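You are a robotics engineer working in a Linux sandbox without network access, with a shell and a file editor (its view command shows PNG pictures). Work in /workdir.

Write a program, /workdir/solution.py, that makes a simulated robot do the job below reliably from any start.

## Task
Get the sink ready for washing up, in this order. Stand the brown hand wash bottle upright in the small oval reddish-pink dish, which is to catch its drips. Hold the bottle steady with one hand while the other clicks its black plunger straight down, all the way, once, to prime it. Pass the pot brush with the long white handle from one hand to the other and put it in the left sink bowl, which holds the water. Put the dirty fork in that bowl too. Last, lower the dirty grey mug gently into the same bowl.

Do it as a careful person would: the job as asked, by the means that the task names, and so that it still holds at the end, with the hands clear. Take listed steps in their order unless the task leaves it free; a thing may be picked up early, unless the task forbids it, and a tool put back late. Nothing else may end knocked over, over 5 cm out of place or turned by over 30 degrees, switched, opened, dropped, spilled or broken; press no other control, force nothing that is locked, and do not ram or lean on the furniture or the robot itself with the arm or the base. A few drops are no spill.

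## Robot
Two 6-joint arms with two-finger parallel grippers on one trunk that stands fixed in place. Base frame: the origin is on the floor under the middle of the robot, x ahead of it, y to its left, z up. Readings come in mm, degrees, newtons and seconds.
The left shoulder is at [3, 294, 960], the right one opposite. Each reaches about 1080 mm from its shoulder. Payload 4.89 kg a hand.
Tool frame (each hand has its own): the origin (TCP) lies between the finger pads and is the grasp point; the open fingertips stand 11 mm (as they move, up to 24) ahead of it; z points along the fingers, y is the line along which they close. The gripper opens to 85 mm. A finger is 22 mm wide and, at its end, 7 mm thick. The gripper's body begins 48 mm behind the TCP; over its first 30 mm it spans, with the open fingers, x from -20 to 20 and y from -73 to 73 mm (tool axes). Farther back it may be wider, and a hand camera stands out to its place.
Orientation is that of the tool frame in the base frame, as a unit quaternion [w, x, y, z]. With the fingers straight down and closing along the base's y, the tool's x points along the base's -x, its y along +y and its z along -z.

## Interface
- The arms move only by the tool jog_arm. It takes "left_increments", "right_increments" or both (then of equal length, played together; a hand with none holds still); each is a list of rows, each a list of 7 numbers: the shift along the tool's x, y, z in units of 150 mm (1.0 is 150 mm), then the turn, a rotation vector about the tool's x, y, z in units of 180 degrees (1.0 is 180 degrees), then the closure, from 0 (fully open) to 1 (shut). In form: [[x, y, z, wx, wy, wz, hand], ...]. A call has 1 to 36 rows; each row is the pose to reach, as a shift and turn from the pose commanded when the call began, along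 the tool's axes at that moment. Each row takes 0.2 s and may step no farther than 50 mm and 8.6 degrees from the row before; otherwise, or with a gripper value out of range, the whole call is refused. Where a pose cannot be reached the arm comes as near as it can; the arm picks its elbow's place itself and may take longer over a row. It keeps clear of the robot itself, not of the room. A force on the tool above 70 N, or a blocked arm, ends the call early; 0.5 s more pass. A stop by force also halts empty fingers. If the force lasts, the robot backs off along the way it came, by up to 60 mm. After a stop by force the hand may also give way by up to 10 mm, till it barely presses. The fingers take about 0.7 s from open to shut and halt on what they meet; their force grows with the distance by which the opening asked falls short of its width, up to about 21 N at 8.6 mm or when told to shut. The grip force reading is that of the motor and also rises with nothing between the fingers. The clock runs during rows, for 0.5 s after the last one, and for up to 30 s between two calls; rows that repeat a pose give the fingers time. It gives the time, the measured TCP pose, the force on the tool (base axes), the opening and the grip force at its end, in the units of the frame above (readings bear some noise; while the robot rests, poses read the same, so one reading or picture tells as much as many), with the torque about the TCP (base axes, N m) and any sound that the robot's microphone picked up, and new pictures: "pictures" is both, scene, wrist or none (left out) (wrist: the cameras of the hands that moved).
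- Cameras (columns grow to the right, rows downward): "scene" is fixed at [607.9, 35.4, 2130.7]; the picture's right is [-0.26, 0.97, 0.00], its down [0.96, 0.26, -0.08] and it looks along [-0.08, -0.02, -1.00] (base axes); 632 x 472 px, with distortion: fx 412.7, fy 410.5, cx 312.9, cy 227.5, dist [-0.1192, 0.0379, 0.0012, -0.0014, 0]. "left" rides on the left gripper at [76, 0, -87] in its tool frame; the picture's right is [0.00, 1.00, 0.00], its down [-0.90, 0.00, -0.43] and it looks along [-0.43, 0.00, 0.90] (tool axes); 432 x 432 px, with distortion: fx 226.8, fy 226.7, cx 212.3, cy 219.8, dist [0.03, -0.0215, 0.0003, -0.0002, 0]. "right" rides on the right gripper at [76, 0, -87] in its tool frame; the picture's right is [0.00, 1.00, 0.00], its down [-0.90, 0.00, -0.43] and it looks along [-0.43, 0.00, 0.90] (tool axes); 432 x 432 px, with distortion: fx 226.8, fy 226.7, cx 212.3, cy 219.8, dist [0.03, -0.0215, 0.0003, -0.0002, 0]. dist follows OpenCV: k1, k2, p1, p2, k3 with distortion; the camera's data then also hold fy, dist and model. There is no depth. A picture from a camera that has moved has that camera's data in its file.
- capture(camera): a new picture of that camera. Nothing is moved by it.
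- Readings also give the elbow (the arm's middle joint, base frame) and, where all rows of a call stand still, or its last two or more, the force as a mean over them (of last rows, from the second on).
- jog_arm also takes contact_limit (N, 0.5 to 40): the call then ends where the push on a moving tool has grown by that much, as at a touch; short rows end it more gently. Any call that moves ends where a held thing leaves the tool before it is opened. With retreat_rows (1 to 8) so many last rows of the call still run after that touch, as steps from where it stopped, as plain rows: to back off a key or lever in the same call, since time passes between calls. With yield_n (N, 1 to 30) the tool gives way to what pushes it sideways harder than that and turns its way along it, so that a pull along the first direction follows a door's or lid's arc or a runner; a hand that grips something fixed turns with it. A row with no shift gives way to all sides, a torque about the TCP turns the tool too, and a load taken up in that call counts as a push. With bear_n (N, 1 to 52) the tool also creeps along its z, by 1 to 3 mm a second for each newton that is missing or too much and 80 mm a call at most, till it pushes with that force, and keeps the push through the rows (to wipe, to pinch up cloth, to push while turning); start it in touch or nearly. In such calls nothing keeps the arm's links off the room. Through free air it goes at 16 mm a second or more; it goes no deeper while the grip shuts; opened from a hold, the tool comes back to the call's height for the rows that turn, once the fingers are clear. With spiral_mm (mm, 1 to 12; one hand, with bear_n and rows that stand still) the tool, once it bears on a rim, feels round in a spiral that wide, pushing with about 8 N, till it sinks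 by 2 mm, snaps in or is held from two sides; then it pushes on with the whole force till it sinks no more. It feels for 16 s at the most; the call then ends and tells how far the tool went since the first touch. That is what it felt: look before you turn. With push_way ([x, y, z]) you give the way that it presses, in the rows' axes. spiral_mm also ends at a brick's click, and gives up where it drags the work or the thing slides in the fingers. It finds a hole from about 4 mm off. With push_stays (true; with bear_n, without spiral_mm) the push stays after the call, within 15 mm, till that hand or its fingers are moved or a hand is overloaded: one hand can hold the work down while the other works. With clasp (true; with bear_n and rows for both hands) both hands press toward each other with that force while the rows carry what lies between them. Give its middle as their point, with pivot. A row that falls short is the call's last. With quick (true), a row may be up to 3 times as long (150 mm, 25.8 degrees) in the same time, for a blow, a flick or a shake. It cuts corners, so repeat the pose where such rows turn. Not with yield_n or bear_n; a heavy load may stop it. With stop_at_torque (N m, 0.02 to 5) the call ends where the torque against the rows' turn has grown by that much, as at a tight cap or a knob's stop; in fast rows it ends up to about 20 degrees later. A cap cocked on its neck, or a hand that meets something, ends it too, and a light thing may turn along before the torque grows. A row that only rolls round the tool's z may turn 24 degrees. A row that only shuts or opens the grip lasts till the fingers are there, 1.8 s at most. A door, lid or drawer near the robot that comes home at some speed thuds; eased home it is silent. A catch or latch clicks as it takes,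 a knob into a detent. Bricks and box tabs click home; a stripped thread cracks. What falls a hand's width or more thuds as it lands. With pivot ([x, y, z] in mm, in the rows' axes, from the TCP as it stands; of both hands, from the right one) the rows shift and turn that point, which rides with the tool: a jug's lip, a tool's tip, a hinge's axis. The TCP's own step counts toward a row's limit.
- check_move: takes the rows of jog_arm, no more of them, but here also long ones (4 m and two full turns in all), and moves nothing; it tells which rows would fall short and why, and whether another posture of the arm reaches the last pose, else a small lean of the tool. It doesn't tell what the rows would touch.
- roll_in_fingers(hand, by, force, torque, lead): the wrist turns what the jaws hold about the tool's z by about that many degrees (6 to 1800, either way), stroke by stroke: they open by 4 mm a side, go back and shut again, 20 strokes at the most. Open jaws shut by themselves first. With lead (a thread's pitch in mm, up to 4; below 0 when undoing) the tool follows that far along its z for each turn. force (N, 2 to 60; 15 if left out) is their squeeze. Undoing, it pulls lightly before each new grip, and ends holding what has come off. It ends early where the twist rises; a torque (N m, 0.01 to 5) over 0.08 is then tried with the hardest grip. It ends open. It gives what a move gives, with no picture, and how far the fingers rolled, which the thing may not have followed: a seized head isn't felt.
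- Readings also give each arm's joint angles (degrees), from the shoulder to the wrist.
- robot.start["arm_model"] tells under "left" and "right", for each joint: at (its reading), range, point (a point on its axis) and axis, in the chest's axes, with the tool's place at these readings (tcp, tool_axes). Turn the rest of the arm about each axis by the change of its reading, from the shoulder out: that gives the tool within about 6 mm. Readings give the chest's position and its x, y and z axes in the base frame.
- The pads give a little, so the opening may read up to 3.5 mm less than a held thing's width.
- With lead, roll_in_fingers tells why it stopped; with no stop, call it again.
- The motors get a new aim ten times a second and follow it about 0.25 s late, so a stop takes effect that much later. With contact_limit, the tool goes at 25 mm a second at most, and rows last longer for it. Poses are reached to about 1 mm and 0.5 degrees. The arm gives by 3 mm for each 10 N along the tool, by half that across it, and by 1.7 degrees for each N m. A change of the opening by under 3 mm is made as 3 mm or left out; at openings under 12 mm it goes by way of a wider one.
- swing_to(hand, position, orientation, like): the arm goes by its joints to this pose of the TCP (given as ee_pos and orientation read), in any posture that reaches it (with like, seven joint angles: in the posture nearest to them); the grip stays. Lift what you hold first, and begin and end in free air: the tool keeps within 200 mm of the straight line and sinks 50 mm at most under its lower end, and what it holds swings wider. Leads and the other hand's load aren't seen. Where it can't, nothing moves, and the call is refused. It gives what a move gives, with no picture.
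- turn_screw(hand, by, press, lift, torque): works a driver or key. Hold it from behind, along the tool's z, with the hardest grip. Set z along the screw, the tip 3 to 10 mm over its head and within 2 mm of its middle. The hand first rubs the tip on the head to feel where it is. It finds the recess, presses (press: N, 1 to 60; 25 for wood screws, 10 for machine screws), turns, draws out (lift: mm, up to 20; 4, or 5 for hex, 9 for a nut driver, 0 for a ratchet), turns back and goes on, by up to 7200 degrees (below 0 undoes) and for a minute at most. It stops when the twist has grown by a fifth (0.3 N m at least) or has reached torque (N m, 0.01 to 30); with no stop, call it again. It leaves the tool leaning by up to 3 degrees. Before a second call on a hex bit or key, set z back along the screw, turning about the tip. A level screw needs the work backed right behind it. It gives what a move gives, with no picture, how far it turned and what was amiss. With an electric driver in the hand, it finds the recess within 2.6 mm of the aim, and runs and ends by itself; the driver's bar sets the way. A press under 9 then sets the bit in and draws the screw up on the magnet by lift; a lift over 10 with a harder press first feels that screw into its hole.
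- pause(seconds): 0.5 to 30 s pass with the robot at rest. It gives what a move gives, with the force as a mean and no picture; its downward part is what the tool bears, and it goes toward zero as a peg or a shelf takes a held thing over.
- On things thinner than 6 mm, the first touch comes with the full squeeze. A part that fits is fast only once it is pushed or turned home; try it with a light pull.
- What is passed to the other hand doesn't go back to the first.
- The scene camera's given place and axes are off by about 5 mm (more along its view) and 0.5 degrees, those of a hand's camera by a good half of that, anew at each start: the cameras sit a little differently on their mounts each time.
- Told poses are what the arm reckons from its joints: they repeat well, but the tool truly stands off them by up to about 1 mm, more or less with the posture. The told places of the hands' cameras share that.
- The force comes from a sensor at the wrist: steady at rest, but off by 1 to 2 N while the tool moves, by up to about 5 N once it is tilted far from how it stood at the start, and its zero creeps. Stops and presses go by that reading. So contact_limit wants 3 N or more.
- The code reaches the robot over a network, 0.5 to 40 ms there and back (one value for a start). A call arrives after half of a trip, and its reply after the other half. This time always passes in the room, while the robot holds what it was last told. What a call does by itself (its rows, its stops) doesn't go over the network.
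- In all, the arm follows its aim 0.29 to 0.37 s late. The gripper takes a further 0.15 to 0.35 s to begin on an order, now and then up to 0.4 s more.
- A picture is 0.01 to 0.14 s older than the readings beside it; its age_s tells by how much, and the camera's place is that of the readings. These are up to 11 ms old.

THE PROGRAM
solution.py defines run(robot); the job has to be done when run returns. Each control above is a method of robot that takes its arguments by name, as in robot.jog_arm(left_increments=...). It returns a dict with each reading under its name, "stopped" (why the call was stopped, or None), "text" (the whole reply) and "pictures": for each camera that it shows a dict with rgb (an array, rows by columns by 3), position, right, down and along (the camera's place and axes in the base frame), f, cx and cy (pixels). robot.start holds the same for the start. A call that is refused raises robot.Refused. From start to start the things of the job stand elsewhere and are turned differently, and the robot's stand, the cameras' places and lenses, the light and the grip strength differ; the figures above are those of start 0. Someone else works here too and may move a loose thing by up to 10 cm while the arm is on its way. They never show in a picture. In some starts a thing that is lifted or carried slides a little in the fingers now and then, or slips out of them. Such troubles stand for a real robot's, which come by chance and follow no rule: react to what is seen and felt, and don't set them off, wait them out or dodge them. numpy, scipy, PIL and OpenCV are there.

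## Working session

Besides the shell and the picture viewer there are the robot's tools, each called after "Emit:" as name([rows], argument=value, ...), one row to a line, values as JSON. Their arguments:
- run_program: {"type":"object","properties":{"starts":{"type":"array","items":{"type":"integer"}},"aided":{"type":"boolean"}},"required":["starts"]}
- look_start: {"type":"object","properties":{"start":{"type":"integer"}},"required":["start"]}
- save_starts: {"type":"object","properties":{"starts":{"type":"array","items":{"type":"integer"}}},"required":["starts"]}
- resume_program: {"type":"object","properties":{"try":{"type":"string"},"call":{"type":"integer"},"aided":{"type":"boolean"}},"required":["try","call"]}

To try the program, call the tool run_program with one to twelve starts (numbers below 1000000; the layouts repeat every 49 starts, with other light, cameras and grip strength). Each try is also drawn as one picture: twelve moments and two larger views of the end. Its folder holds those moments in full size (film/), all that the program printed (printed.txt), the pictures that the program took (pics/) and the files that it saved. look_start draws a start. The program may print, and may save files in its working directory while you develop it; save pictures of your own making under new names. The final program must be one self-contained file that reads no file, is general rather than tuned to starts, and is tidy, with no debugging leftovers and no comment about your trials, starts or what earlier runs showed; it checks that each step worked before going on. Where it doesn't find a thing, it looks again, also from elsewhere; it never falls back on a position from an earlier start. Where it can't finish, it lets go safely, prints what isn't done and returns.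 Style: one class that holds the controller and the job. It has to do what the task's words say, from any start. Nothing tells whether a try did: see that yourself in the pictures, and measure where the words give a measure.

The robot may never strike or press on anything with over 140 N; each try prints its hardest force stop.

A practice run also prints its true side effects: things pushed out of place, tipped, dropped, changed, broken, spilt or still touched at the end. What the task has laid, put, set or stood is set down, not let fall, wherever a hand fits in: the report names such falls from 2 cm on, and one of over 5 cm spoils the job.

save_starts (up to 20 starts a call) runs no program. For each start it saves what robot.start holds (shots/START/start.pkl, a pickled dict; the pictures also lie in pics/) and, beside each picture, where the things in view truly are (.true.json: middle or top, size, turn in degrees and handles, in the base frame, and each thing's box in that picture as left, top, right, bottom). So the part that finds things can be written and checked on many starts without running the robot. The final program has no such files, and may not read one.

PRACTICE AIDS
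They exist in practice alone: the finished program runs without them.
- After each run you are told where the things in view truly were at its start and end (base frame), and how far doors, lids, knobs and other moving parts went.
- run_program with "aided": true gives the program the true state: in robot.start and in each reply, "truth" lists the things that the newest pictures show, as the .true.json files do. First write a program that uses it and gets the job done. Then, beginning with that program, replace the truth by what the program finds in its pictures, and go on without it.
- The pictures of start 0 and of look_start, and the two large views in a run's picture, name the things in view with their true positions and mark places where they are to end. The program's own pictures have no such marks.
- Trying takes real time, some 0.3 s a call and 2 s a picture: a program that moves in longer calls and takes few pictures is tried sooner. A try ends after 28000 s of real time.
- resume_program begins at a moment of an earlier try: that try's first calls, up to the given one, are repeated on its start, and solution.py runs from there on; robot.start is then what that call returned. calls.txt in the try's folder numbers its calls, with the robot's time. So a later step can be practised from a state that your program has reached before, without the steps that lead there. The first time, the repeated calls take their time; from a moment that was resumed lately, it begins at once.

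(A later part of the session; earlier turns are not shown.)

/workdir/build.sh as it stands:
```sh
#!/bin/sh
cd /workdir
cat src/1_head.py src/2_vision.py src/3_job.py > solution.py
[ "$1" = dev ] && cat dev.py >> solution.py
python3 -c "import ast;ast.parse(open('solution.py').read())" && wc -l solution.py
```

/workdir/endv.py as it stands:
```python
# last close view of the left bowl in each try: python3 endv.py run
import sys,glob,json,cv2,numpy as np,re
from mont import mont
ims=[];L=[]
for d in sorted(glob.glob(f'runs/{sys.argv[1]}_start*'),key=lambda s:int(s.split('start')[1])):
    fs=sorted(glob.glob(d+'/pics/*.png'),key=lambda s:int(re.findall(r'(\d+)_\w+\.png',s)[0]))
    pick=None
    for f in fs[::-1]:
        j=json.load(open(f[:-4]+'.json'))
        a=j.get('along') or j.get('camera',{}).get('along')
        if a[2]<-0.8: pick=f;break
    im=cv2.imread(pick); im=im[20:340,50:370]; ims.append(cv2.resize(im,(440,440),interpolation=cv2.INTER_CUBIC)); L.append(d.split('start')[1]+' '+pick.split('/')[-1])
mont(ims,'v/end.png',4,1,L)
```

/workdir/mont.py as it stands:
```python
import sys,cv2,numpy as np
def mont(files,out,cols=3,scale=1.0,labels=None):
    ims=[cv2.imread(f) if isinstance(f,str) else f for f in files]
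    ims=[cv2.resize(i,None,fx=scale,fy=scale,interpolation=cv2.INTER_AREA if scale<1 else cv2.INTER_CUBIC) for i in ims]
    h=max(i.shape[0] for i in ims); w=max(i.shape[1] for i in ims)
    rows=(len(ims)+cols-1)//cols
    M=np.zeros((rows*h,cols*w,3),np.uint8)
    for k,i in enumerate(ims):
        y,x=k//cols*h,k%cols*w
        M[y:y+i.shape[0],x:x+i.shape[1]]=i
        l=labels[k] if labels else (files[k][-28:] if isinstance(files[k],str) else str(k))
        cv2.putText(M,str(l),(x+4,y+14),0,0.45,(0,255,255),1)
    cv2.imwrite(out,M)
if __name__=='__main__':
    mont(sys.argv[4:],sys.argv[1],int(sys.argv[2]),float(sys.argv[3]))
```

Emit:
resume_program(try="052_start159", call=49, aided=true)

```text
start 159: the program ran to its end; ended at 190 s after 27 calls; force stops 0; side effects: none; picture: runs/053_start159/film.png
truly, at the start (base frame, mm): hand wash bottle middle [847.0, -56.0, 1007.0], turned -108.0 degrees; trinket dish middle [319.0, 60.0, 919.0], turned -161.0 degrees; black hand wash pump middle [845.0, -55.0, 1122.0], slid to -0.0 (shut 0.0, open 12.0); pot brush middle [589.0, -722.0, 770.0], turned 12.0 degrees; left sink bowl top [588.0, -245.0, 751.0], turned -90.0 degrees; dirty fork middle [307.0, -307.0, 921.0], turned -70.0 degrees; dirty mug middle [352.0, 516.0, 957.0], turned 173.0 degrees; cutlery holder middle [664.0, 55.0, 995.0], turned -90.0 degrees
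truly, at the end (base frame, mm): hand wash bottle middle [317.0, 66.0, 1007.0], turned -141.0 degrees; trinket dish middle [319.0, 60.0, 919.0], turned -160.0 degrees; black hand wash pump middle [315.0, 68.0, 1122.0], slid to -0.0 (shut 0.0, open 12.0); pot brush middle [589.0, -722.0, 770.0], turned 12.0 degrees; left sink bowl top [588.0, -245.0, 751.0], turned -90.0 degrees; dirty fork middle [307.0, -307.0, 921.0], turned -70.0 degrees; dirty mug middle [352.0, 516.0, 957.0], turned 173.0 degrees; pull-down spray head middle [630.0, -603.0, 1108.0], slid to -0.0 (shut 0.0, open 60.0); tap spout middle [746.0, -498.0, 1314.0], turned to 0.0 degrees (shut 0.0, open -75.0)
truly, parts that move: black hand wash pump slides from 0 (shut) to 12 (open) mm: -0 at the start, -0 to 12 on the way, -0 at the end; pull-down spray head slides from 0 (shut) to 60 (open) mm: -0 at the start, -0 to -0 on the way, -0 at the end; tap spout turns from 0 (shut) to -75 (open) degrees: 0 at the start, 0 to 0 on the way, 0 at the end; utensil drawer slides from 0 (shut) to 400 (open) mm: 0 at the start, 0 to 0 on the way, 0 at the end; grey hand soap pump slides from 0 (shut) to 12 (open) mm: -0 at the start, -0 to -0 on the way, -0 at the end; tap lever turns from 0 (shut) to 40 (open) degrees: 0 at the start, 0 to 0 on the way, 0 at the end
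SUM True True
#1 t119.1 R play<set_fingers<duck<release n2  p[ 320.9   65.3 1109. ] F[ 2.3  3.3 -3.5] M[-0.01, -0.09, -0.13] w33.1 g0.0  
#2 t121.1 R play<follow<line<feel n7 {'contact_limit': 7} p[ 320.5   64.9 1086. ] F[ 2.5  3.5 -0.9] M[-0.01, 0.01, -0.09] w33.1 g0.1  
#3 t122.5 R play<set_fingers<release n2  p[ 320.5   65.  1085.9] F[ 2.5  3.6 -1. ] M[-0.01, 0.01, -0.1] w43.9 g0.0  
#4 t125.0 R play<follow<line<back_off n9  p[ 254.8   16.4 1107.1] F[ 2.1  3.7 -1.9] M[0.07, -0.1, -0.14] w43.9 g0.1  
#5 t132.9 R play<travel<<genexpr><park n35  p[ 330.9 -480.1 1279.7] F[ 0.5 -0.2 -0.5] M[0.04, 0.06, 0.0] w43.9 g0.0  
#6 t134.8 L play<travel<<genexpr><look_at n6  p[ 340.8  194.2 1196.9] F[-2.2  1.   0.8] M[0.03, -0.22, 0.23] w85.1 g0.0  
#7 spot bottle left ok match 9.6 0.7s K[-274.8  317.7 -144.9] moved 6.8 180 err [-1.2 -4.8  0. ] -4 tilt 0
#8 spot dish left ok match 10.5 0.4s K[-273.4  308.5 -157.7] moved 2.8 0 err [ 3.1 -2.4  0. ] 2 tilt 0
```

```bash
cd /workdir; ./build.sh dev && cat mock.py | head -80; (time python3 mock.py 0 49) > v/mock_all.txt 2>&1 &
sleep 1
```

```text
1652 solution.py
import os; os.environ['OMP_NUM_THREADS']=os.environ['OPENBLAS_NUM_THREADS']='1'
import sys,pickle,time,io,contextlib,copy
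exec(open('src/1_head.py').read()+open('src/2_vision.py').read()+open('src/3_job.py').read()+open('dev.py').read())
from tab import things
MOCK=True
class Refused(Exception): pass
class Mock:
    Refused=Refused
    def __init__(s,n):
        s.start=pickle.load(open(f'shots/{n}/start.pkl','rb')); s.tr=copy.deepcopy(things(n)); s.start['truth']=list(s.tr.values()); s.rep=dict(s.start); s.t=0
        s.T={h:SinkJob.pose(type('x',(),{'reading':s.start}),h) for h in HANDS}; s.mingap=(99,None)
    def jog_arm(s,**kw):
        rep=dict(s.rep); rep['stopped']=None; rep['text']=''; rep['truth']=None
        fr=sys._getframe(1); st=[]
        while fr: st.append(fr.f_code.co_name); fr=fr.f_back
        for h in HANDS:
            rows=kw.get(h+'_increments')
            if rows is None: continue
            rows=np.array(rows); assert 1<=len(rows)<=36 and np.isfinite(rows).all()
            P=shift(*(rows[:,:3]*150).T); P[:,:3,:3]=Rotation.from_rotvec(rows[:,3:6]*np.pi).as_matrix(); P=s.T[h]@P
            A=np.concatenate([[s.T[h]],P]); d,a=apart(A[:-1],A[1:])
            if d.max()>50 or a.max()>8.6: raise Refused(f'step {d.max()} {a.max()} {st}')
            q=arm_joints(h,A); 
            if posture_slack(q,40).min()<-4 or np.abs(np.diff(q,axis=0)).max()>30: print('!!! JUMP',np.abs(np.diff(q,axis=0)).max(0),st[:7])
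            T=P[-1]
            if 'contact_limit' in kw and 'lower' in st:
                nm,inn=s.job.load[h]; z={'bottle':914,'brush':700 if (T@inn)[2,3]<900 else 924}.get(nm,750); dz=z-(T@inn)[2,3]
                if dz>0: T=shift(0,0,dz)@T; rep['stopped']='touch'
            if 'bear_n' in kw: T=shift(0,0,-18)@T
            rep[h+'_contact_force']=[0,0,26*('bear_n' in kw)]
            s.T[h]=T; s.t+=0.5+(0.2*len(rows) if 'contact_limit' not in kw else max(0.2*len(rows),d.sum()/25))
            rep[h+'_ee_pos']=list(T[:3,3]); rep[h+'_orientation']=list(np.roll(Rotation.from_matrix(T[:3,:3]).as_quat(),1))
            rep[h+'_joint angles']=list(np.insert(arm_joints(h,T),2,0))
            w=85*(1-rows[-1,6])
            if w<1:
                w=rep[h+'_width'] if rep[h+'_width']<27 else 0
                if ('grasp' in st or 'take_over' in st) and 'set_fingers' in st:
                    f=sys._getframe(1)
                    while 'name' not in f.f_locals and f.f_code.co_name!='take_over': f=f.f_back
                    w={'bottle':25,'brush':14,'fork':7,'mug':3}[f.f_locals.get('name','brush')]
            rep[h+'_width']=w
        rep['t']=s.t; s.rep=rep; return rep
class MockJob(DevJob):
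    def check_cameras(self): pass
    def spot_load(self,hand): return self.pose(hand)@self.load[hand][1]
    def find_sink(self):
        b=self.robot.truth['left sink bowl']['top']; self.sink=shift(b[0],b[1],0.)
    def spot(self,name,hand,around=None):
        self.robot.n+=1
        if name not in self.things: self.things[name]=true_pose(name,self.robot.truth[_NAMES[name]])
        return True
def one(n,verbose=False):
    m=Mock(n); j=MockJob(Spy(m)); m.job=j; t=time.process_time()
    if verbose: j.run(); return
    buf=io.StringIO()
    with contextlib.redirect_stdout(buf):
        try: j.run()
        except Exception as e:
            import traceback; print('Stopped: EXC',traceback.format_exc()[-600:])
    L=buf.getvalue().split('\n')
    _print(n,f'sim {m.t:.0f}s calls {j.robot.n} cpu {time.process_time()-t:.0f}',' '.join(l.split()[1][0]+l.split()[2][0].upper() for l in L if l.startswith('   grip')),'sep',[l.split('sep ')[1].split()[0] for l in L if 'berth' in l and 'sep' in l][1:],[l.strip() for l in L if 'Stopped' in l or 'Not done' in l or 'FAILED' in l or '!!!' in l or 'SUM' in l],flush=True)
    open(f'v/mock{n}.txt','w').write(buf.getvalue())
if __name__=='__main__':
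    if len(sys.argv)==2: one(int(sys.argv[1]),True)
    else:
        import multiprocessing as mp
        with mp.Pool(2) as p: list(p.imap_unordered(one,range(int(sys.argv[1]),int(sys.argv[2])) if sys.argv[1]!='l' else map(int,sys.argv[2:])))
```

```bash
cd /workdir && sleep 560; cut -c1-200 v/mock_all.txt | tail -50
```

```text
0 sim 284s calls 133 cpu 62 bR bL bR fR mL sep ['193', '20', '29'] []
1 sim 300s calls 133 cpu 75 bL bR bR fL mL sep ['-43', '186', '22', '59'] ['route left margin 30 FAILED 6.9s', 'route left margin 20 FAILED 6.6s', 'route left margin 12 FAILED 6.7s', 'route left margi
2 sim 284s calls 133 cpu 45 bR bR bR fR mL sep ['279', '30', '26'] []
3 sim 295s calls 133 cpu 47 bR bR bR fR mL sep ['269', '34', '37'] []
4 sim 301s calls 134 cpu 50 bR bR bR fR mL sep ['289', '34', '37'] []
5 sim 282s calls 133 cpu 52 bR bR bR fR mL sep ['372', '17', '30'] []
6 sim 288s calls 134 cpu 47 bR bR bR fR mL sep ['203', '9', '27'] []
7 sim 302s calls 133 cpu 50 bR bR bR fR mL sep ['192', '22', '25'] []
8 sim 284s calls 132 cpu 42 bR bR bR fR mL sep ['285', '33', '25'] ['route left margin 30 FAILED 2.3s']
9 sim 281s calls 132 cpu 33 bR bR bR fR mL sep ['287', '17', '25'] []
10 sim 339s calls 152 cpu 38 bR bL bR bL fR mR sep ['60', '177', '22', '72'] ['route right margin 30 FAILED 3.0s']
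11 sim 297s calls 133 cpu 48 bR bR bR fL mL sep ['354', '34', '37'] []
12 sim 279s calls 132 cpu 62 bR bR bR fR mL sep ['201', '27', '43'] []
13 sim 298s calls 133 cpu 55 bR bR bR fR mL sep ['283', '34', '12'] ['route right margin 30 FAILED 5.6s']
14 sim 296s calls 133 cpu 43 bR bR bR fR mL sep ['294', '22', '25'] []
15 sim 288s calls 133 cpu 52 bR bR bR fR mL sep ['237', '22', '25'] []
16 sim 282s calls 132 cpu 62 bR bL bR fR mL sep ['311', '22', '25'] ['route right margin 30 FAILED 5.9s']
17 sim 298s calls 133 cpu 65 bR bR bR fR mR sep ['192', '33', '38'] ['route right margin 30 FAILED 5.4s']
18 sim 297s calls 133 cpu 37 bR bR bR fR mL sep ['207', '22', '25'] []
19 sim 306s calls 137 cpu 35 bR bR bR fR mL sep ['201', '22', '25'] ['route left margin 30 FAILED 1.8s', 'route left margin 30 FAILED 1.7s']
20 sim 281s calls 133 cpu 31 bR bR bR fR mL sep ['326', '34', '37'] []
21 sim 280s calls 133 cpu 31 bR bR bR fR mL sep ['232', '20', '72'] []
22 sim 306s calls 133 cpu 28 bR bR bR fR mL sep ['306', '34', '12'] []
```

```bash
cd /workdir && ./build.sh && awk 'length>120' solution.py | wc -l && python3 -m pyflakes solution.py; cp solution.py solution_v11.py
```

```text
1529 solution.py
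0
python3.13: No module named pyflakes
```

Emit:
run_program(starts=[166,167,168,169,170,171,172,173,246,255,261,291])

```text
start 166: the program ran to its end; ended at 77 s after 30 calls; force stops 0; side effects: amber soap tipped; amber pump is still touched; picture: runs/054_start166/film.png
truly, at the start (base frame, mm): hand wash bottle middle [905.0, 134.0, 1007.0], turned 110.0 degrees; trinket dish middle [389.0, 411.0, 919.0], turned -47.0 degrees; black hand wash pump middle [907.0, 135.0, 1122.0], slid to -0.0 (shut 0.0, open 12.0); pot brush middle [639.0, -522.0, 770.0], turned 12.0 degrees; left sink bowl top [638.0, -45.0, 751.0], turned -90.0 degrees; dirty fork middle [338.0, -124.0, 921.0], turned -84.0 degrees; dirty mug middle [532.0, 611.0, 957.0], turned -2.0 degrees
truly, at the end (base frame, mm): hand wash bottle middle [326.0, 285.0, 987.0], turned 154.0 degrees; trinket dish middle [389.0, 411.0, 919.0], turned -47.0 degrees; black hand wash pump middle [249.0, 324.0, 1063.0], slid to -0.0 (shut 0.0, open 12.0); pot brush middle [639.0, -522.0, 770.0], turned 12.0 degrees; left sink bowl top [638.0, -45.0, 751.0], turned -90.0 degrees; dirty fork middle [338.0, -124.0, 921.0], turned -84.0 degrees; dirty mug middle [532.0, 611.0, 957.0], turned -2.0 degrees; cutlery holder middle [714.0, 255.0, 995.0], turned -90.0 degrees; dish rack middle [705.0, 376.0, 1012.0], turned -90.0 degrees; dish rack drip tray middle [705.0, 376.0, 918.0], turned -90.0 degrees; baking pan middle [822.0, 345.0, 1120.0], turned -90.0 degrees
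truly, parts that move: black hand wash pump slides from 0 (shut) to 12 (open) mm: -0 at the start, -0 to -0 on the way, -0 at the end; grey hand soap pump slides from 0 (shut) to 12 (open) mm: -0 at the start, -0 to -0 on the way, -0 at the end; pull-down spray head slides from 0 (shut) to 60 (open) mm: -0 at the start, -0 to -0 on the way, -0 at the end; tap spout turns from 0 (shut) to -75 (open) degrees: 0 at the start, 0 to 0 on the way, 0 at the end
The bottle has slipped from the right hand.
Stopped: the right arm found no way back to its side.
Not done: stand the bottle in the dish; prime the pump; pass the brush into the left bowl; put the fork into the left bowl; lower the mug into the left bowl; see that the bottle still stands in the dish

start 167: the program ran to its end; ended at 404 s after 144 calls; force stops 0; side effects: none; picture: runs/054_start167/film.png
truly, at the start (base frame, mm): hand wash bottle middle [845.0, 99.0, 1007.0], turned -156.0 degrees; trinket dish middle [347.0, 310.0, 919.0], turned -55.0 degrees; black hand wash pump middle [844.0, 101.0, 1122.0], slid to -0.0 (shut 0.0, open 12.0); pot brush middle [589.0, -572.0, 770.0], turned 12.0 degrees; left sink bowl top [588.0, -95.0, 751.0], turned -90.0 degrees; dirty fork middle [307.0, -414.0, 921.0], turned -75.0 degrees; dirty mug middle [327.0, 493.0, 957.0], turned -150.0 degrees; tap spout middle [746.0, -348.0, 1314.0], turned to 0.0 degrees (shut 0.0, open -75.0); cutlery holder middle [664.0, 205.0, 995.0], turned -90.0 degrees
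truly, at the end (base frame, mm): hand wash bottle middle [349.0, 311.0, 1007.0], turned -94.0 degrees; trinket dish middle [347.0, 310.0, 919.0], turned -55.0 degrees; black hand wash pump middle [346.0, 311.0, 1122.0], slid to -0.0 (shut 0.0, open 12.0); pot brush middle [605.0, -22.0, 804.0], turned 34.0 degrees; left sink bowl top [588.0, -95.0, 751.0], turned -90.0 degrees; dirty mug middle [514.0, -167.0, 798.0], turned 120.0 degrees; pull-down spray head middle [630.0, -453.0, 1108.0], slid to -0.0 (shut 0.0, open 60.0); tap spout middle [746.0, -348.0, 1314.0], turned to 0.0 degrees (shut 0.0, open -75.0)
truly, parts that move: black hand wash pump slides from 0 (shut) to 12 (open) mm: -0 at the start, -0 to 12 on the way, -0 at the end; tap spout turns from 0 (shut) to -75 (open) degrees: 0 at the start, 0 to 0 on the way, 0 at the end; pull-down spray head slides from 0 (shut) to 60 (open) mm: -0 at the start, -0 to -0 on the way, -0 at the end; utensil drawer slides from 0 (shut) to 400 (open) mm: 0 at the start, 0 to 0 on the way, 0 at the end; grey hand soap pump slides from 0 (shut) to 12 (open) mm: -0 at the start, -0 to -0 on the way, -0 at the end; soap dispenser pump slides from 0 (shut) to 14 (open) mm: -0 at the start, -0 to -0 on the way, -0 at the end; tap lever turns from 0 (shut) to 40 (open) degrees: 0 at the start, 0 to 0 on the way, 0 at the end; tap heat collar turns from 0 (shut) to 60 (open) degrees: 0 at the start, 0 to 0 on the way, 0 at the end
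Done: stand the bottle in the dish
Done: prime the pump
Done: pass the brush into the left bowl
Done: put the fork into the left bowl
Done: lower the mug into the left bowl
Done: see that the bottle still stands in the dish

start 168: the program ran to its end; ended at 407 s after 146 calls; force stops 0; side effects: none; picture: runs/054_start168/film.png
truly, at the start (base frame, mm): hand wash bottle middle [858.0, 133.0, 1007.0], turned 174.0 degrees; trinket dish middle [311.0, 365.0, 919.0], turned -176.0 degrees; black hand wash pump middle [858.0, 136.0, 1122.0], slid to -0.0 (shut 0.0, open 12.0); pot brush middle [589.0, -522.0, 770.0], turned 12.0 degrees; left sink bowl top [588.0, -45.0, 751.0], turned -90.0 degrees; dirty fork middle [284.0, -205.0, 921.0], turned -78.0 degrees; dirty mug middle [324.0, 640.0, 957.0], turned 146.0 degrees; cutlery holder middle [664.0, 255.0, 995.0], turned -90.0 degrees; baking pan middle [772.0, 345.0, 1120.0], turned -90.0 degrees; dish rack middle [655.0, 376.0, 1012.0], turned -90.0 degrees; tap spout middle [746.0, -298.0, 1314.0], turned to 0.0 degrees (shut 0.0, open -75.0)
truly, at the end (base frame, mm): hand wash bottle middle [311.0, 362.0, 1007.0], turned -162.0 degrees; trinket dish middle [311.0, 365.0, 919.0], turned -176.0 degrees; black hand wash pump middle [310.0, 364.0, 1122.0], slid to -0.0 (shut 0.0, open 12.0); pot brush middle [601.0, -3.0, 804.0], turned 48.0 degrees; dirty mug middle [661.0, -119.0, 798.0], turned 63.0 degrees; pull-down spray head middle [630.0, -403.0, 1108.0], slid to -0.0 (shut 0.0, open 60.0)
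truly, parts that move: black hand wash pump slides from 0 (shut) to 12 (open) mm: -0 at the start, -0 to 12 on the way, -0 at the end; tap spout turns from 0 (shut) to -75 (open) degrees: 0 at the start, 0 to 0 on the way, 0 at the end; pull-down spray head slides from 0 (shut) to 60 (open) mm: -0 at the start, -0 to -0 on the way, -0 at the end; grey hand soap pump slides from 0 (shut) to 12 (open) mm: -0 at the start, -0 to -0 on the way, -0 at the end; tap lever turns from 0 (shut) to 40 (open) degrees: 0 at the start, 0 to 0 on the way, 0 at the end; tap heat collar turns from 0 (shut) to 60 (open) degrees: 0 at the start, 0 to 0 on the way, 0 at the end; soap dispenser pump slides from 0 (shut) to 14 (open) mm: -0 at the start, -0 to -0 on the way, -0 at the end
Done: stand the bottle in the dish
Done: prime the pump
Done: pass the brush into the left bowl
Done: put the fork into the left bowl
Done: lower the mug into the left bowl
Done: see that the bottle still stands in the dish

start 169: the program ran to its end; ended at 430 s after 147 calls; force stops 0; side effects: none; picture: runs/054_start169/film.png
truly, at the start (base frame, mm): hand wash bottle middle [901.0, 83.0, 1007.0], turned 161.0 degrees; trinket dish middle [374.0, 193.0, 919.0], turned -58.0 degrees; black hand wash pump middle [902.0, 85.0, 1122.0], slid to -0.0 (shut 0.0, open 12.0); pot brush middle [639.0, -572.0, 770.0], turned 12.0 degrees; left sink bowl top [638.0, -95.0, 751.0], turned -90.0 degrees; dirty fork middle [345.0, -486.0, 921.0], turned -112.0 degrees; dirty mug middle [365.0, 597.0, 957.0], turned 10.0 degrees
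truly, at the end (base frame, mm): hand wash bottle middle [372.0, 199.0, 1007.0], turned 152.0 degrees; trinket dish middle [374.0, 193.0, 919.0], turned -58.0 degrees; black hand wash pump middle [373.0, 201.0, 1122.0], slid to -0.0 (shut 0.0, open 12.0); pot brush middle [654.0, -38.0, 804.0], turned 49.0 degrees; left sink bowl top [638.0, -95.0, 751.0], turned -90.0 degrees; dirty mug middle [586.0, -182.0, 798.0], turned -17.0 degrees; vinegar jug cap middle [526.0, -919.0, 1219.0], turned -89.0 degrees; big plastic cup middle [376.0, -928.0, 1052.0], turned -45.0 degrees; big plastic cup middle [376.0, -928.0, 1032.0], turned -113.0 degrees; big plastic cup middle [376.0, -928.0, 1012.0], turned -90.0 degrees; cleaning vinegar jug middle [522.0, -941.0, 1067.0], turned -89.0 degrees; pull-down spray head middle [680.0, -453.0, 1108.0], slid to -0.0 (shut 0.0, open 60.0)
truly, parts that move: black hand wash pump slides from 0 (shut) to 12 (open) mm: -0 at the start, -0 to 12 on the way, -0 at the end; grey hand soap pump slides from 0 (shut) to 12 (open) mm: -0 at the start, -0 to -0 on the way, -0 at the end; tap spout turns from 0 (shut) to -75 (open) degrees: 0 at the start, 0 to 0 on the way, 0 at the end; pull-down spray head slides from 0 (shut) to 60 (open) mm: -0 at the start, -0 to -0 on the way, -0 at the end; soap dispenser pump slides from 0 (shut) to 14 (open) mm: -0 at the start, -0 to -0 on the way, -0 at the end; tap lever turns from 0 (shut) to 40 (open) degrees: 0 at the start, 0 to 0 on the way, 0 at the end; tap heat collar turns from 0 (shut) to 60 (open) degrees: 0 at the start, 0 to 0 on the way, 0 at the end; utensil drawer slides from 0 (shut) to 400 (open) mm: 0 at the start, 0 to 0 on the way, 0 at the end
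Done: stand the bottle in the dish
Done: prime the pump
Done: pass the brush into the left bowl
Done: put the fork into the left bowl
Done: lower the mug into the left bowl
Done: see that the bottle still stands in the dish

start 170: the program ran to its end; ended at 409 s after 143 calls; force stops 0; side effects: none; picture: runs/054_start170/film.png
truly, at the start (base frame, mm): hand wash bottle middle [861.0, 17.0, 1007.0], turned -99.0 degrees; trinket dish middle [340.0, 218.0, 919.0], turned 97.0 degrees; black hand wash pump middle [859.0, 17.0, 1122.0], slid to -0.0 (shut 0.0, open 12.0); pot brush middle [589.0, -622.0, 770.0], turned 12.0 degrees; left sink bowl top [588.0, -145.0, 751.0], turned -90.0 degrees; dirty fork middle [301.0, -474.0, 921.0], turned 84.0 degrees; dirty mug middle [317.0, 524.0, 957.0], turned 138.0 degrees; cutlery holder middle [664.0, 155.0, 995.0], turned -90.0 degrees
truly, at the end (base frame, mm): hand wash bottle middle [337.0, 220.0, 1007.0], turned -27.0 degrees; trinket dish middle [339.0, 218.0, 919.0], turned 97.0 degrees; black hand wash pump middle [336.0, 217.0, 1122.0], slid to -0.0 (shut 0.0, open 12.0); pot brush middle [584.0, -93.0, 804.0], turned 35.0 degrees; left sink bowl top [588.0, -145.0, 751.0], turned -90.0 degrees; dirty mug middle [539.0, -229.0, 798.0], turned 15.0 degrees; pull-down spray head middle [630.0, -503.0, 1108.0], slid to -0.0 (shut 0.0, open 60.0); tap spout middle [746.0, -398.0, 1314.0], turned to 0.0 degrees (shut 0.0, open -75.0)
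truly, parts that move: black hand wash pump slides from 0 (shut) to 12 (open) mm: -0 at the start, -0 to 12 on the way, -0 at the end; pull-down spray head slides from 0 (shut) to 60 (open) mm: -0 at the start, -0 to -0 on the way, -0 at the end; tap spout turns from 0 (shut) to -75 (open) degrees: 0 at the start, 0 to 0 on the way, 0 at the end; utensil drawer slides from 0 (shut) to 400 (open) mm: 0 at the start, 0 to 0 on the way, 0 at the end; grey hand soap pump slides from 0 (shut) to 12 (open) mm: -0 at the start, -0 to -0 on the way, -0 at the end; tap lever turns from 0 (shut) to 40 (open) degrees: 0 at the start, 0 to 0 on the way, 0 at the end; soap dispenser pump slides from 0 (shut) to 14 (open) mm: -0 at the start, -0 to -0 on the way, -0 at the end; tap heat collar turns from 0 (shut) to 60 (open) degrees: 0 at the start, 0 to 0 on the way, 0 at the end
Done: stand the bottle in the dish
Done: prime the pump
Done: pass the brush into the left bowl
Done: put the fork into the left bowl
Done: lower the mug into the left bowl
Done: see that the bottle still stands in the dish

start 171: the program ran to its end; ended at 426 s after 145 calls; force stops 0; side effects: none; picture: runs/054_start171/film.png
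truly, at the start (base frame, mm): hand wash bottle middle [911.0, 69.0, 1007.0], turned -23.0 degrees; trinket dish middle [397.0, 299.0, 919.0], turned 31.0 degrees; black hand wash pump middle [910.0, 66.0, 1122.0], slid to -0.0 (shut 0.0, open 12.0); pot brush middle [639.0, -572.0, 770.0], turned 12.0 degrees; left sink bowl top [638.0, -95.0, 751.0], turned -90.0 degrees; dirty fork middle [350.0, -350.0, 921.0], turned -90.0 degrees; dirty mug middle [389.0, 475.0, 957.0], turned -162.0 degrees; cutlery holder middle [714.0, 205.0, 995.0], turned -90.0 degrees
truly, at the end (base frame, mm): hand wash bottle middle [399.0, 298.0, 1007.0], turned 37.0 degrees; trinket dish middle [397.0, 299.0, 919.0], turned 31.0 degrees; black hand wash pump middle [401.0, 296.0, 1122.0], slid to -0.0 (shut 0.0, open 12.0); pot brush middle [655.0, -27.0, 804.0], turned 34.0 degrees; left sink bowl top [638.0, -95.0, 751.0], turned -90.0 degrees; dirty mug middle [563.0, -171.0, 798.0], turned 121.0 degrees; vinegar jug cap middle [526.0, -919.0, 1219.0], turned -89.0 degrees; big plastic cup middle [376.0, -928.0, 1052.0], turned -45.0 degrees; big plastic cup middle [376.0, -928.0, 1032.0], turned -113.0 degrees; big plastic cup middle [376.0, -928.0, 1012.0], turned -90.0 degrees; cleaning vinegar jug middle [522.0, -941.0, 1067.0], turned -89.0 degrees; pull-down spray head middle [680.0, -453.0, 1108.0], slid to -0.0 (shut 0.0, open 60.0)
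truly, parts that move: black hand wash pump slides from 0 (shut) to 12 (open) mm: -0 at the start, -0 to 12 on the way, -0 at the end; pull-down spray head slides from 0 (shut) to 60 (open) mm: -0 at the start, -0 to -0 on the way, -0 at the end; utensil drawer slides from 0 (shut) to 400 (open) mm: 0 at the start, 0 to 0 on the way, 0 at the end; grey hand soap pump slides from 0 (shut) to 12 (open) mm: -0 at the start, -0 to -0 on the way, -0 at the end; tap spout turns from 0 (shut) to -75 (open) degrees: 0 at the start, 0 to 0 on the way, 0 at the end; soap dispenser pump slides from 0 (shut) to 14 (open) mm: -0 at the start, -0 to -0 on the way, -0 at the end; tap lever turns from 0 (shut) to 40 (open) degrees: 0 at the start, 0 to 0 on the way, 0 at the end; tap heat collar turns from 0 (shut) to 60 (open) degrees: 0 at the start, 0 to 0 on the way, 0 at the end
Done: stand the bottle in the dish
Done: prime the pump
Done: pass the brush into the left bowl
Done: put the fork into the left bowl
Done: lower the mug into the left bowl
Done: see that the bottle still stands in the dish

start 172: the program ran to its end; ended at 436 s after 152 calls; force stops 0; side effects: none; picture: runs/054_start172/film.png
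truly, at the start (base frame, mm): hand wash bottle middle [954.0, 159.0, 1007.0], turned 14.0 degrees; trinket dish middle [427.0, 320.0, 919.0], turned -112.0 degrees; black hand wash pump middle [955.0, 157.0, 1122.0], slid to -0.0 (shut 0.0, open 12.0); pot brush middle [689.0, -522.0, 770.0], turned 12.0 degrees; left sink bowl top [688.0, -45.0, 751.0], turned -90.0 degrees; dirty fork middle [415.0, -229.0, 921.0], turned -85.0 degrees; dirty mug middle [437.0, 525.0, 957.0], turned -100.0 degrees
truly, at the end (base frame, mm): hand wash bottle middle [431.0, 322.0, 1007.0], turned 60.0 degrees; trinket dish middle [427.0, 320.0, 919.0], turned -112.0 degrees; black hand wash pump middle [434.0, 321.0, 1122.0], slid to -0.0 (shut 0.0, open 12.0); pot brush middle [711.0, 29.0, 804.0], turned 33.0 degrees; dirty mug middle [631.0, -132.0, 798.0], turned -179.0 degrees; vinegar jug cap middle [576.0, -869.0, 1219.0], turned -89.0 degrees; big plastic cup middle [426.0, -878.0, 1052.0], turned -45.0 degrees; big plastic cup middle [426.0, -878.0, 1032.0], turned -113.0 degrees; big plastic cup middle [426.0, -878.0, 1012.0], turned -90.0 degrees; cleaning vinegar jug middle [572.0, -891.0, 1067.0], turned -89.0 degrees
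truly, parts that move: black hand wash pump slides from 0 (shut) to 12 (open) mm: -0 at the start, -0 to 12 on the way, -0 at the end; utensil drawer slides from 0 (shut) to 400 (open) mm: 0 at the start, 0 to 0 on the way, 0 at the end; grey hand soap pump slides from 0 (shut) to 12 (open) mm: -0 at the start, -0 to -0 on the way, -0 at the end; pull-down spray head slides from 0 (shut) to 60 (open) mm: -0 at the start, -0 to -0 on the way, -0 at the end; tap spout turns from 0 (shut) to -75 (open) degrees: 0 at the start, 0 to 0 on the way, 0 at the end; soap dispenser pump slides from 0 (shut) to 14 (open) mm: -0 at the start, -0 to -0 on the way, -0 at the end; tap heat collar turns from 0 (shut) to 60 (open) degrees: 0 at the start, 0 to 0 on the way, 0 at the end; tap lever turns from 0 (shut) to 40 (open) degrees: 0 at the start, 0 to 0 on the way, 0 at the end
Done: stand the bottle in the dish
Done: prime the pump
Done: pass the brush into the left bowl
Done: put the fork into the left bowl
Done: lower the mug into the left bowl
Done: see that the bottle still stands in the dish

start 173: the program ran to its end; ended at 397 s after 143 calls; force stops 0; side effects: none; picture: runs/054_start173/film.png
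truly, at the start (base frame, mm): hand wash bottle middle [945.0, 96.0, 1007.0], turned 5.0 degrees; trinket dish middle [437.0, 273.0, 919.0], turned 38.0 degrees; black hand wash pump middle [945.0, 93.0, 1122.0], slid to -0.0 (shut 0.0, open 12.0); pot brush middle [689.0, -572.0, 770.0], turned 12.0 degrees; left sink bowl top [688.0, -95.0, 751.0], turned -90.0 degrees; dirty fork middle [394.0, -493.0, 921.0], turned 106.0 degrees; dirty mug middle [478.0, 653.0, 957.0], turned 28.0 degrees
truly, at the end (base frame, mm): hand wash bottle middle [434.0, 281.0, 1007.0], turned 32.0 degrees; trinket dish middle [437.0, 273.0, 919.0], turned 38.0 degrees; black hand wash pump middle [435.0, 279.0, 1122.0], slid to -0.0 (shut 0.0, open 12.0); pot brush middle [704.0, -43.0, 804.0], turned 34.0 degrees; left sink bowl top [688.0, -95.0, 751.0], turned -90.0 degrees; dirty mug middle [637.0, -177.0, 798.0], turned 16.0 degrees; vinegar jug cap middle [576.0, -919.0, 1219.0], turned -89.0 degrees; big plastic cup middle [426.0, -928.0, 1052.0], turned -45.0 degrees; big plastic cup middle [426.0, -928.0, 1032.0], turned -113.0 degrees; big plastic cup middle [426.0, -928.0, 1012.0], turned -90.0 degrees; cleaning vinegar jug middle [572.0, -941.0, 1067.0], turned -89.0 degrees
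truly, parts that move: black hand wash pump slides from 0 (shut) to 12 (open) mm: -0 at the start, -0 to 12 on the way, -0 at the end; utensil drawer slides from 0 (shut) to 400 (open) mm: 0 at the start, 0 to 0 on the way, 0 at the end; grey hand soap pump slides from 0 (shut) to 12 (open) mm: -0 at the start, -0 to -0 on the way, -0 at the end; pull-down spray head slides from 0 (shut) to 60 (open) mm: -0 at the start, -0 to -0 on the way, -0 at the end; tap spout turns from 0 (shut) to -75 (open) degrees: 0 at the start, 0 to 0 on the way, 0 at the end; soap dispenser pump slides from 0 (shut) to 14 (open) mm: -0 at the start, -0 to -0 on the way, -0 at the end; tap lever turns from 0 (shut) to 40 (open) degrees: 0 at the start, 0 to 0 on the way, 0 at the end; tap heat collar turns from 0 (shut) to 60 (open) degrees: 0 at the start, 0 to 0 on the way, 0 at the end
Done: stand the bottle in the dish
Done: prime the pump
Done: pass the brush into the left bowl
Done: put the fork into the left bowl
Done: lower the mug into the left bowl
Done: see that the bottle still stands in the dish

start 246: the program ran to its end; ended at 438 s after 146 calls; force stops 0; side effects: none; picture: runs/054_start246/film.png
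truly, at the start (base frame, mm): hand wash bottle middle [1022.0, 382.0, 1007.0], turned 124.0 degrees; trinket dish middle [478.0, 496.0, 919.0], turned 108.0 degrees; black hand wash pump middle [1024.0, 383.0, 1122.0], slid to -0.0 (shut 0.0, open 12.0); pot brush middle [739.0, -272.0, 770.0], turned 12.0 degrees; left sink bowl top [738.0, 205.0, 751.0], turned -90.0 degrees; dirty fork middle [472.0, -209.0, 921.0], turned -91.0 degrees; dirty mug middle [526.0, 955.0, 957.0], turned 27.0 degrees
truly, at the end (base frame, mm): hand wash bottle middle [475.0, 491.0, 1007.0], turned 22.0 degrees; trinket dish middle [478.0, 496.0, 919.0], turned 108.0 degrees; black hand wash pump middle [476.0, 489.0, 1122.0], slid to -0.0 (shut 0.0, open 12.0); pot brush middle [771.0, 184.0, 804.0], turned -42.0 degrees; left sink bowl top [738.0, 205.0, 751.0], turned -90.0 degrees; dirty mug middle [713.0, 114.0, 798.0], turned -4.0 degrees; big plastic cup middle [476.0, -628.0, 1052.0], turned -45.0 degrees; big plastic cup middle [476.0, -628.0, 1032.0], turned -113.0 degrees; vinegar jug cap middle [626.0, -619.0, 1219.0], turned -89.0 degrees; big plastic cup middle [476.0, -628.0, 1012.0], turned -90.0 degrees; cleaning vinegar jug middle [622.0, -641.0, 1067.0], turned -89.0 degrees
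truly, parts that move: black hand wash pump slides from 0 (shut) to 12 (open) mm: -0 at the start, -0 to 12 on the way, -0 at the end; grey hand soap pump slides from 0 (shut) to 12 (open) mm: -0 at the start, -0 to -0 on the way, -0 at the end; pull-down spray head slides from 0 (shut) to 60 (open) mm: -0 at the start, -0 to -0 on the way, -0 at the end; utensil drawer slides from 0 (shut) to 400 (open) mm: 0 at the start, 0 to 0 on the way, 0 at the end; soap dispenser pump slides from 0 (shut) to 14 (open) mm: -0 at the start, -0 to -0 on the way, -0 at the end; tap spout turns from 0 (shut) to -75 (open) degrees: 0 at the start, 0 to 0 on the way, 0 at the end; tap lever turns from 0 (shut) to 40 (open) degrees: 0 at the start, 0 to 0 on the way, 0 at the end; tap heat collar turns from 0 (shut) to 60 (open) degrees: 0 at the start, 0 to 0 on the way, 0 at the end
Done: stand the bottle in the dish
Done: prime the pump
Done: pass the brush into the left bowl
Done: put the fork into the left bowl
Done: lower the mug into the left bowl
Done: see that the bottle still stands in the dish

start 255: the program ran to its end; ended at 543 s after 177 calls; force stops 0; side effects: none; picture: runs/054_start255/film.png
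truly, at the start (base frame, mm): hand wash bottle middle [1018.0, -398.0, 1007.0], turned 11.0 degrees; trinket dish middle [519.0, -195.0, 919.0], turned -88.0 degrees; black hand wash pump middle [1018.0, -400.0, 1122.0], slid to -0.0 (shut 0.0, open 12.0); pot brush middle [739.0, -1072.0, 770.0], turned 12.0 degrees; left sink bowl top [738.0, -595.0, 751.0], turned -90.0 degrees; dirty fork middle [478.0, -791.0, 921.0], turned -91.0 degrees; dirty mug middle [479.0, 69.0, 957.0], turned 59.0 degrees
truly, at the end (base frame, mm): hand wash bottle middle [514.0, -190.0, 1007.0], turned 95.0 degrees; trinket dish middle [519.0, -195.0, 919.0], turned -88.0 degrees; black hand wash pump middle [516.0, -189.0, 1122.0], slid to -0.0 (shut 0.0, open 12.0); pot brush middle [770.0, -617.0, 804.0], turned -56.0 degrees; left sink bowl top [738.0, -595.0, 751.0], turned -90.0 degrees; dirty mug middle [688.0, -681.0, 798.0], turned 0.0 degrees
truly, parts that move: black hand wash pump slides from 0 (shut) to 12 (open) mm: -0 at the start, -0 to 12 on the way, -0 at the end; utensil drawer slides from 0 (shut) to 400 (open) mm: 0 at the start, 0 to 0 on the way, 0 at the end; grey hand soap pump slides from 0 (shut) to 12 (open) mm: -0 at the start, -0 to -0 on the way, -0 at the end; tap spout turns from 0 (shut) to -75 (open) degrees: 0 at the start, 0 to 0 on the way, 0 at the end; pull-down spray head slides from 0 (shut) to 60 (open) mm: -0 at the start, -0 to -0 on the way, -0 at the end; soap dispenser pump slides from 0 (shut) to 14 (open) mm: -0 at the start, -0 to -0 on the way, -0 at the end; tap lever turns from 0 (shut) to 40 (open) degrees: 0 at the start, 0 to 0 on the way, 0 at the end; tap heat collar turns from 0 (shut) to 60 (open) degrees: 0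 at the start, 0 to 0 on the way, 0 at the end
Done: stand the bottle in the dish
Done: prime the pump
The brush has slipped from the left hand.
Done: pass the brush into the left bowl
Done: put the fork into the left bowl
Done: lower the mug into the left bowl
Done: see that the bottle still stands in the dish

start 261: the program ran to its end; ended at 417 s after 144 calls; force stops 0; side effects: none; picture: runs/054_start261/film.png
truly, at the start (base frame, mm): hand wash bottle middle [873.0, 54.0, 1007.0], turned -53.0 degrees; trinket dish middle [299.0, 242.0, 919.0], turned 7.0 degrees; black hand wash pump middle [871.0, 52.0, 1122.0], slid to -0.0 (shut 0.0, open 12.0); pot brush middle [589.0, -622.0, 770.0], turned 12.0 degrees; left sink bowl top [588.0, -145.0, 751.0], turned -90.0 degrees; dirty fork middle [286.0, -506.0, 921.0], turned -105.0 degrees; dirty mug middle [307.0, 384.0, 957.0], turned -55.0 degrees; pull-down spray head middle [630.0, -503.0, 1108.0], slid to -0.0 (shut 0.0, open 60.0); tap spout middle [746.0, -398.0, 1314.0], turned to 0.0 degrees (shut 0.0, open -75.0); cutlery holder middle [664.0, 155.0, 995.0], turned -90.0 degrees
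truly, at the end (base frame, mm): hand wash bottle middle [295.0, 242.0, 1007.0], turned 4.0 degrees; trinket dish middle [299.0, 242.0, 919.0], turned 7.0 degrees; black hand wash pump middle [296.0, 240.0, 1122.0], slid to -0.0 (shut 0.0, open 12.0); pot brush middle [603.0, -97.0, 804.0], turned 48.0 degrees; left sink bowl top [588.0, -145.0, 751.0], turned -90.0 degrees; dirty mug middle [514.0, -218.0, 798.0], turned 123.0 degrees; pull-down spray head middle [630.0, -503.0, 1108.0], slid to -0.0 (shut 0.0, open 60.0); tap spout middle [746.0, -398.0, 1314.0], turned to 0.0 degrees (shut 0.0, open -75.0)
truly, parts that move: black hand wash pump slides from 0 (shut) to 12 (open) mm: -0 at the start, -0 to 12 on the way, -0 at the end; pull-down spray head slides from 0 (shut) to 60 (open) mm: -0 at the start, -0 to -0 on the way, -0 at the end; tap spout turns from 0 (shut) to -75 (open) degrees: 0 at the start, 0 to 0 on the way, 0 at the end; utensil drawer slides from 0 (shut) to 400 (open) mm: 0 at the start, 0 to 0 on the way, 0 at the end; grey hand soap pump slides from 0 (shut) to 12 (open) mm: -0 at the start, -0 to -0 on the way, -0 at the end; tap lever turns from 0 (shut) to 40 (open) degrees: 0 at the start, 0 to 0 on the way, 0 at the end; soap dispenser pump slides from 0 (shut) to 14 (open) mm: -0 at the start, -0 to -0 on the way, -0 at the end
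Done: stand the bottle in the dish
Done: prime the pump
Done: pass the brush into the left bowl
Done: put the fork into the left bowl
Done: lower the mug into the left bowl
Done: see that the bottle still stands in the dish

start 291: the program ran to its end; ended at 551 s after 179 calls; force stops 0; side effects: none; picture: runs/054_start291/film.png
truly, at the start (base frame, mm): hand wash bottle middle [906.0, -154.0, 1007.0], turned -94.0 degrees; trinket dish middle [363.0, 164.0, 919.0], turned 8.0 degrees; black hand wash pump middle [903.0, -154.0, 1122.0], slid to -0.0 (shut 0.0, open 12.0); pot brush middle [639.0, -622.0, 770.0], turned 12.0 degrees; left sink bowl top [638.0, -145.0, 751.0], turned -90.0 degrees; dirty fork middle [326.0, -464.0, 921.0], turned -94.0 degrees; dirty mug middle [362.0, 526.0, 957.0], turned 141.0 degrees
truly, at the end (base frame, mm): hand wash bottle middle [360.0, 165.0, 1007.0], turned 0.0 degrees; trinket dish middle [363.0, 164.0, 919.0], turned 8.0 degrees; black hand wash pump middle [360.0, 163.0, 1122.0], slid to -0.0 (shut 0.0, open 12.0); pot brush middle [613.0, -120.0, 804.0], turned 50.0 degrees; dirty mug middle [577.0, -88.0, 797.0], turned 81.0 degrees; vinegar jug cap middle [526.0, -969.0, 1219.0], turned -89.0 degrees; pull-down spray head middle [680.0, -503.0, 1108.0], slid to -0.0 (shut 0.0, open 60.0); big plastic cup middle [376.0, -978.0, 1052.0], turned -45.0 degrees; big plastic cup middle [376.0, -978.0, 1032.0], turned -113.0 degrees; big plastic cup middle [376.0, -978.0, 1012.0], turned -90.0 degrees; cleaning vinegar jug middle [522.0, -991.0, 1067.0], turned -89.0 degrees
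truly, parts that move: black hand wash pump slides from 0 (shut) to 12 (open) mm: -0 at the start, -0 to 12 on the way, -0 at the end; pull-down spray head slides from 0 (shut) to 60 (open) mm: -0 at the start, -0 to -0 on the way, -0 at the end; utensil drawer slides from 0 (shut) to 400 (open) mm: 0 at the start, 0 to 0 on the way, 0 at the end; grey hand soap pump slides from 0 (shut) to 12 (open) mm: -0 at the start, -0 to -0 on the way, -0 at the end; tap spout turns from 0 (shut) to -75 (open) degrees: 0 at the start, 0 to 0 on the way, 0 at the end; tap lever turns from 0 (shut) to 40 (open) degrees: 0 at the start, 0 to 0 on the way, 0 at the end; tap heat collar turns from 0 (shut) to 60 (open) degrees: 0 at the start, 0 to 0 on the way, 0 at the end; soap dispenser pump slides from 0 (shut) to 14 (open) mm: -0 at the start, -0 to -0 on the way, -0 at the end
Done: stand the bottle in the dish
Done: prime the pump
The brush has slipped from the right hand.
Done: pass the brush into the left bowl
The fork has slipped from the right hand.
Done: put the fork into the left bowl
Done: lower the mug into the left bowl
Done: see that the bottle still stands in the dish
```

```bash
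cd /workdir; tail -28 v/mock_all.txt | cut -c1-220; cat runs/054_start166/calls.txt | tail -12; ls runs/054_start166 runs/054_start166/film runs/054_start166/pics | head -60; python3 endv.py 054
```

```text
26 sim 290s calls 134 cpu 40 bR bR bR fR mL sep ['353', '22', '25'] []
25 sim 298s calls 132 cpu 50 bR bR bR fR mL sep ['224', '34', '37'] []
27 sim 290s calls 130 cpu 48 bR bR bR fR mL sep ['333', '22', '25'] []
28 sim 303s calls 134 cpu 55 bR bR bR fR mL sep ['390', '34', '37'] ['route left margin 30 FAILED 3.4s', 'route left margin 30 FAILED 3.5s']
30 sim 292s calls 132 cpu 36 bR bR bR fR mL sep ['367', '34', '37'] []
29 sim 299s calls 133 cpu 53 bR bR bR fR mL sep ['218', '23', '26'] []
32 sim 285s calls 133 cpu 34 bR bR bR fR mL sep ['252', '34', '12'] []
31 sim 293s calls 135 cpu 42 bR bL bR fR mL sep ['269', '36', '27'] []
33 sim 292s calls 133 cpu 51 bR bR bR fR mL sep ['248', '34', '12'] []
34 sim 301s calls 135 cpu 55 bR bR bR fR mL sep ['174', '22', '25'] []
35 sim 301s calls 134 cpu 62 bR bR bR fR mL sep ['257', '34', '12'] []
36 sim 296s calls 136 cpu 60 bR bR bR fR mR sep ['180', '17', '52'] []
37 sim 306s calls 135 cpu 43 bR bR bR fR mL sep ['164', '22', '25'] []
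38 sim 292s calls 134 cpu 62 bR bR bR fR mL sep ['260', '68', '16'] ['route right margin 30 FAILED 3.0s']
39 sim 295s calls 134 cpu 48 bR bR bR fR mL sep ['280', '22', '25'] []
40 sim 296s calls 134 cpu 41 bR bL bR fR mL sep ['215', '22', '25'] []
41 sim 302s calls 135 cpu 33 bR bL bR fR mL sep ['338', '22', '25'] []
42 sim 304s calls 134 cpu 35 bR bR bR fR mL sep ['280', '34', '37'] []
43 sim 292s calls 135 cpu 33 bR bL bR fR mL sep ['212', '22', '25'] []
44 sim 299s calls 133 cpu 35 bR bR bR fR mL sep ['226', '34', '12'] ['route right margin 30 FAILED 2.8s']
45 sim 303s calls 134 cpu 38 bR bL bR fR mL sep ['274', '22', '25'] []
46 sim 300s calls 133 cpu 61 bR bR bR fR mL sep ['272', '47', '15'] []
47 sim 301s calls 135 cpu 45 bR bR bR fR mL sep ['288', '22', '25'] []
48 sim 296s calls 133 cpu 50 bR bR bR fR mL sep ['343', '22', '25'] []

real	31m46.693s
user	37m34.176s
sys	0m19.030s
19 49.8 s jog_arm
20 51.3 s jog_arm
21 57.9 s jog_arm
22 57.9 s capture
23 61.4 s jog_arm
24 61.5 s capture
25 64.6 s jog_arm
26 64.6 s capture
27 66.6 s jog_arm
28 68.1 s jog_arm
29 70.0 s jog_arm
30 77.3 s jog_arm
runs/054_start166:
calls.txt
film
film.png
pics
printed.txt
solution.py

runs/054_start166/film:
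00_0s.png
01_1s.png
02_8s.png
03_15s.png
04_24s.png
05_37s.png
06_50s.png
07_58s.png
08_65s.png
09_70s.png
10_77s.png
11_77s.png

runs/054_start166/pics:
000_left.json
000_left.png
000_right.json
000_right.png
000_scene.json
000_scene.png
001_left.json
001_left.png
002_right.json
002_right.png
003_scene.json
003_scene.png
007_left.json
007_left.png
010_left.json
010_left.png
012_left.json
012_left.png
016_right.json
016_right.png
020_left.json
020_left.png
023_left.json
023_left.png
029_right.json
029_right.png
031_right.json
031_right.png
034_right.json
034_right.png
```

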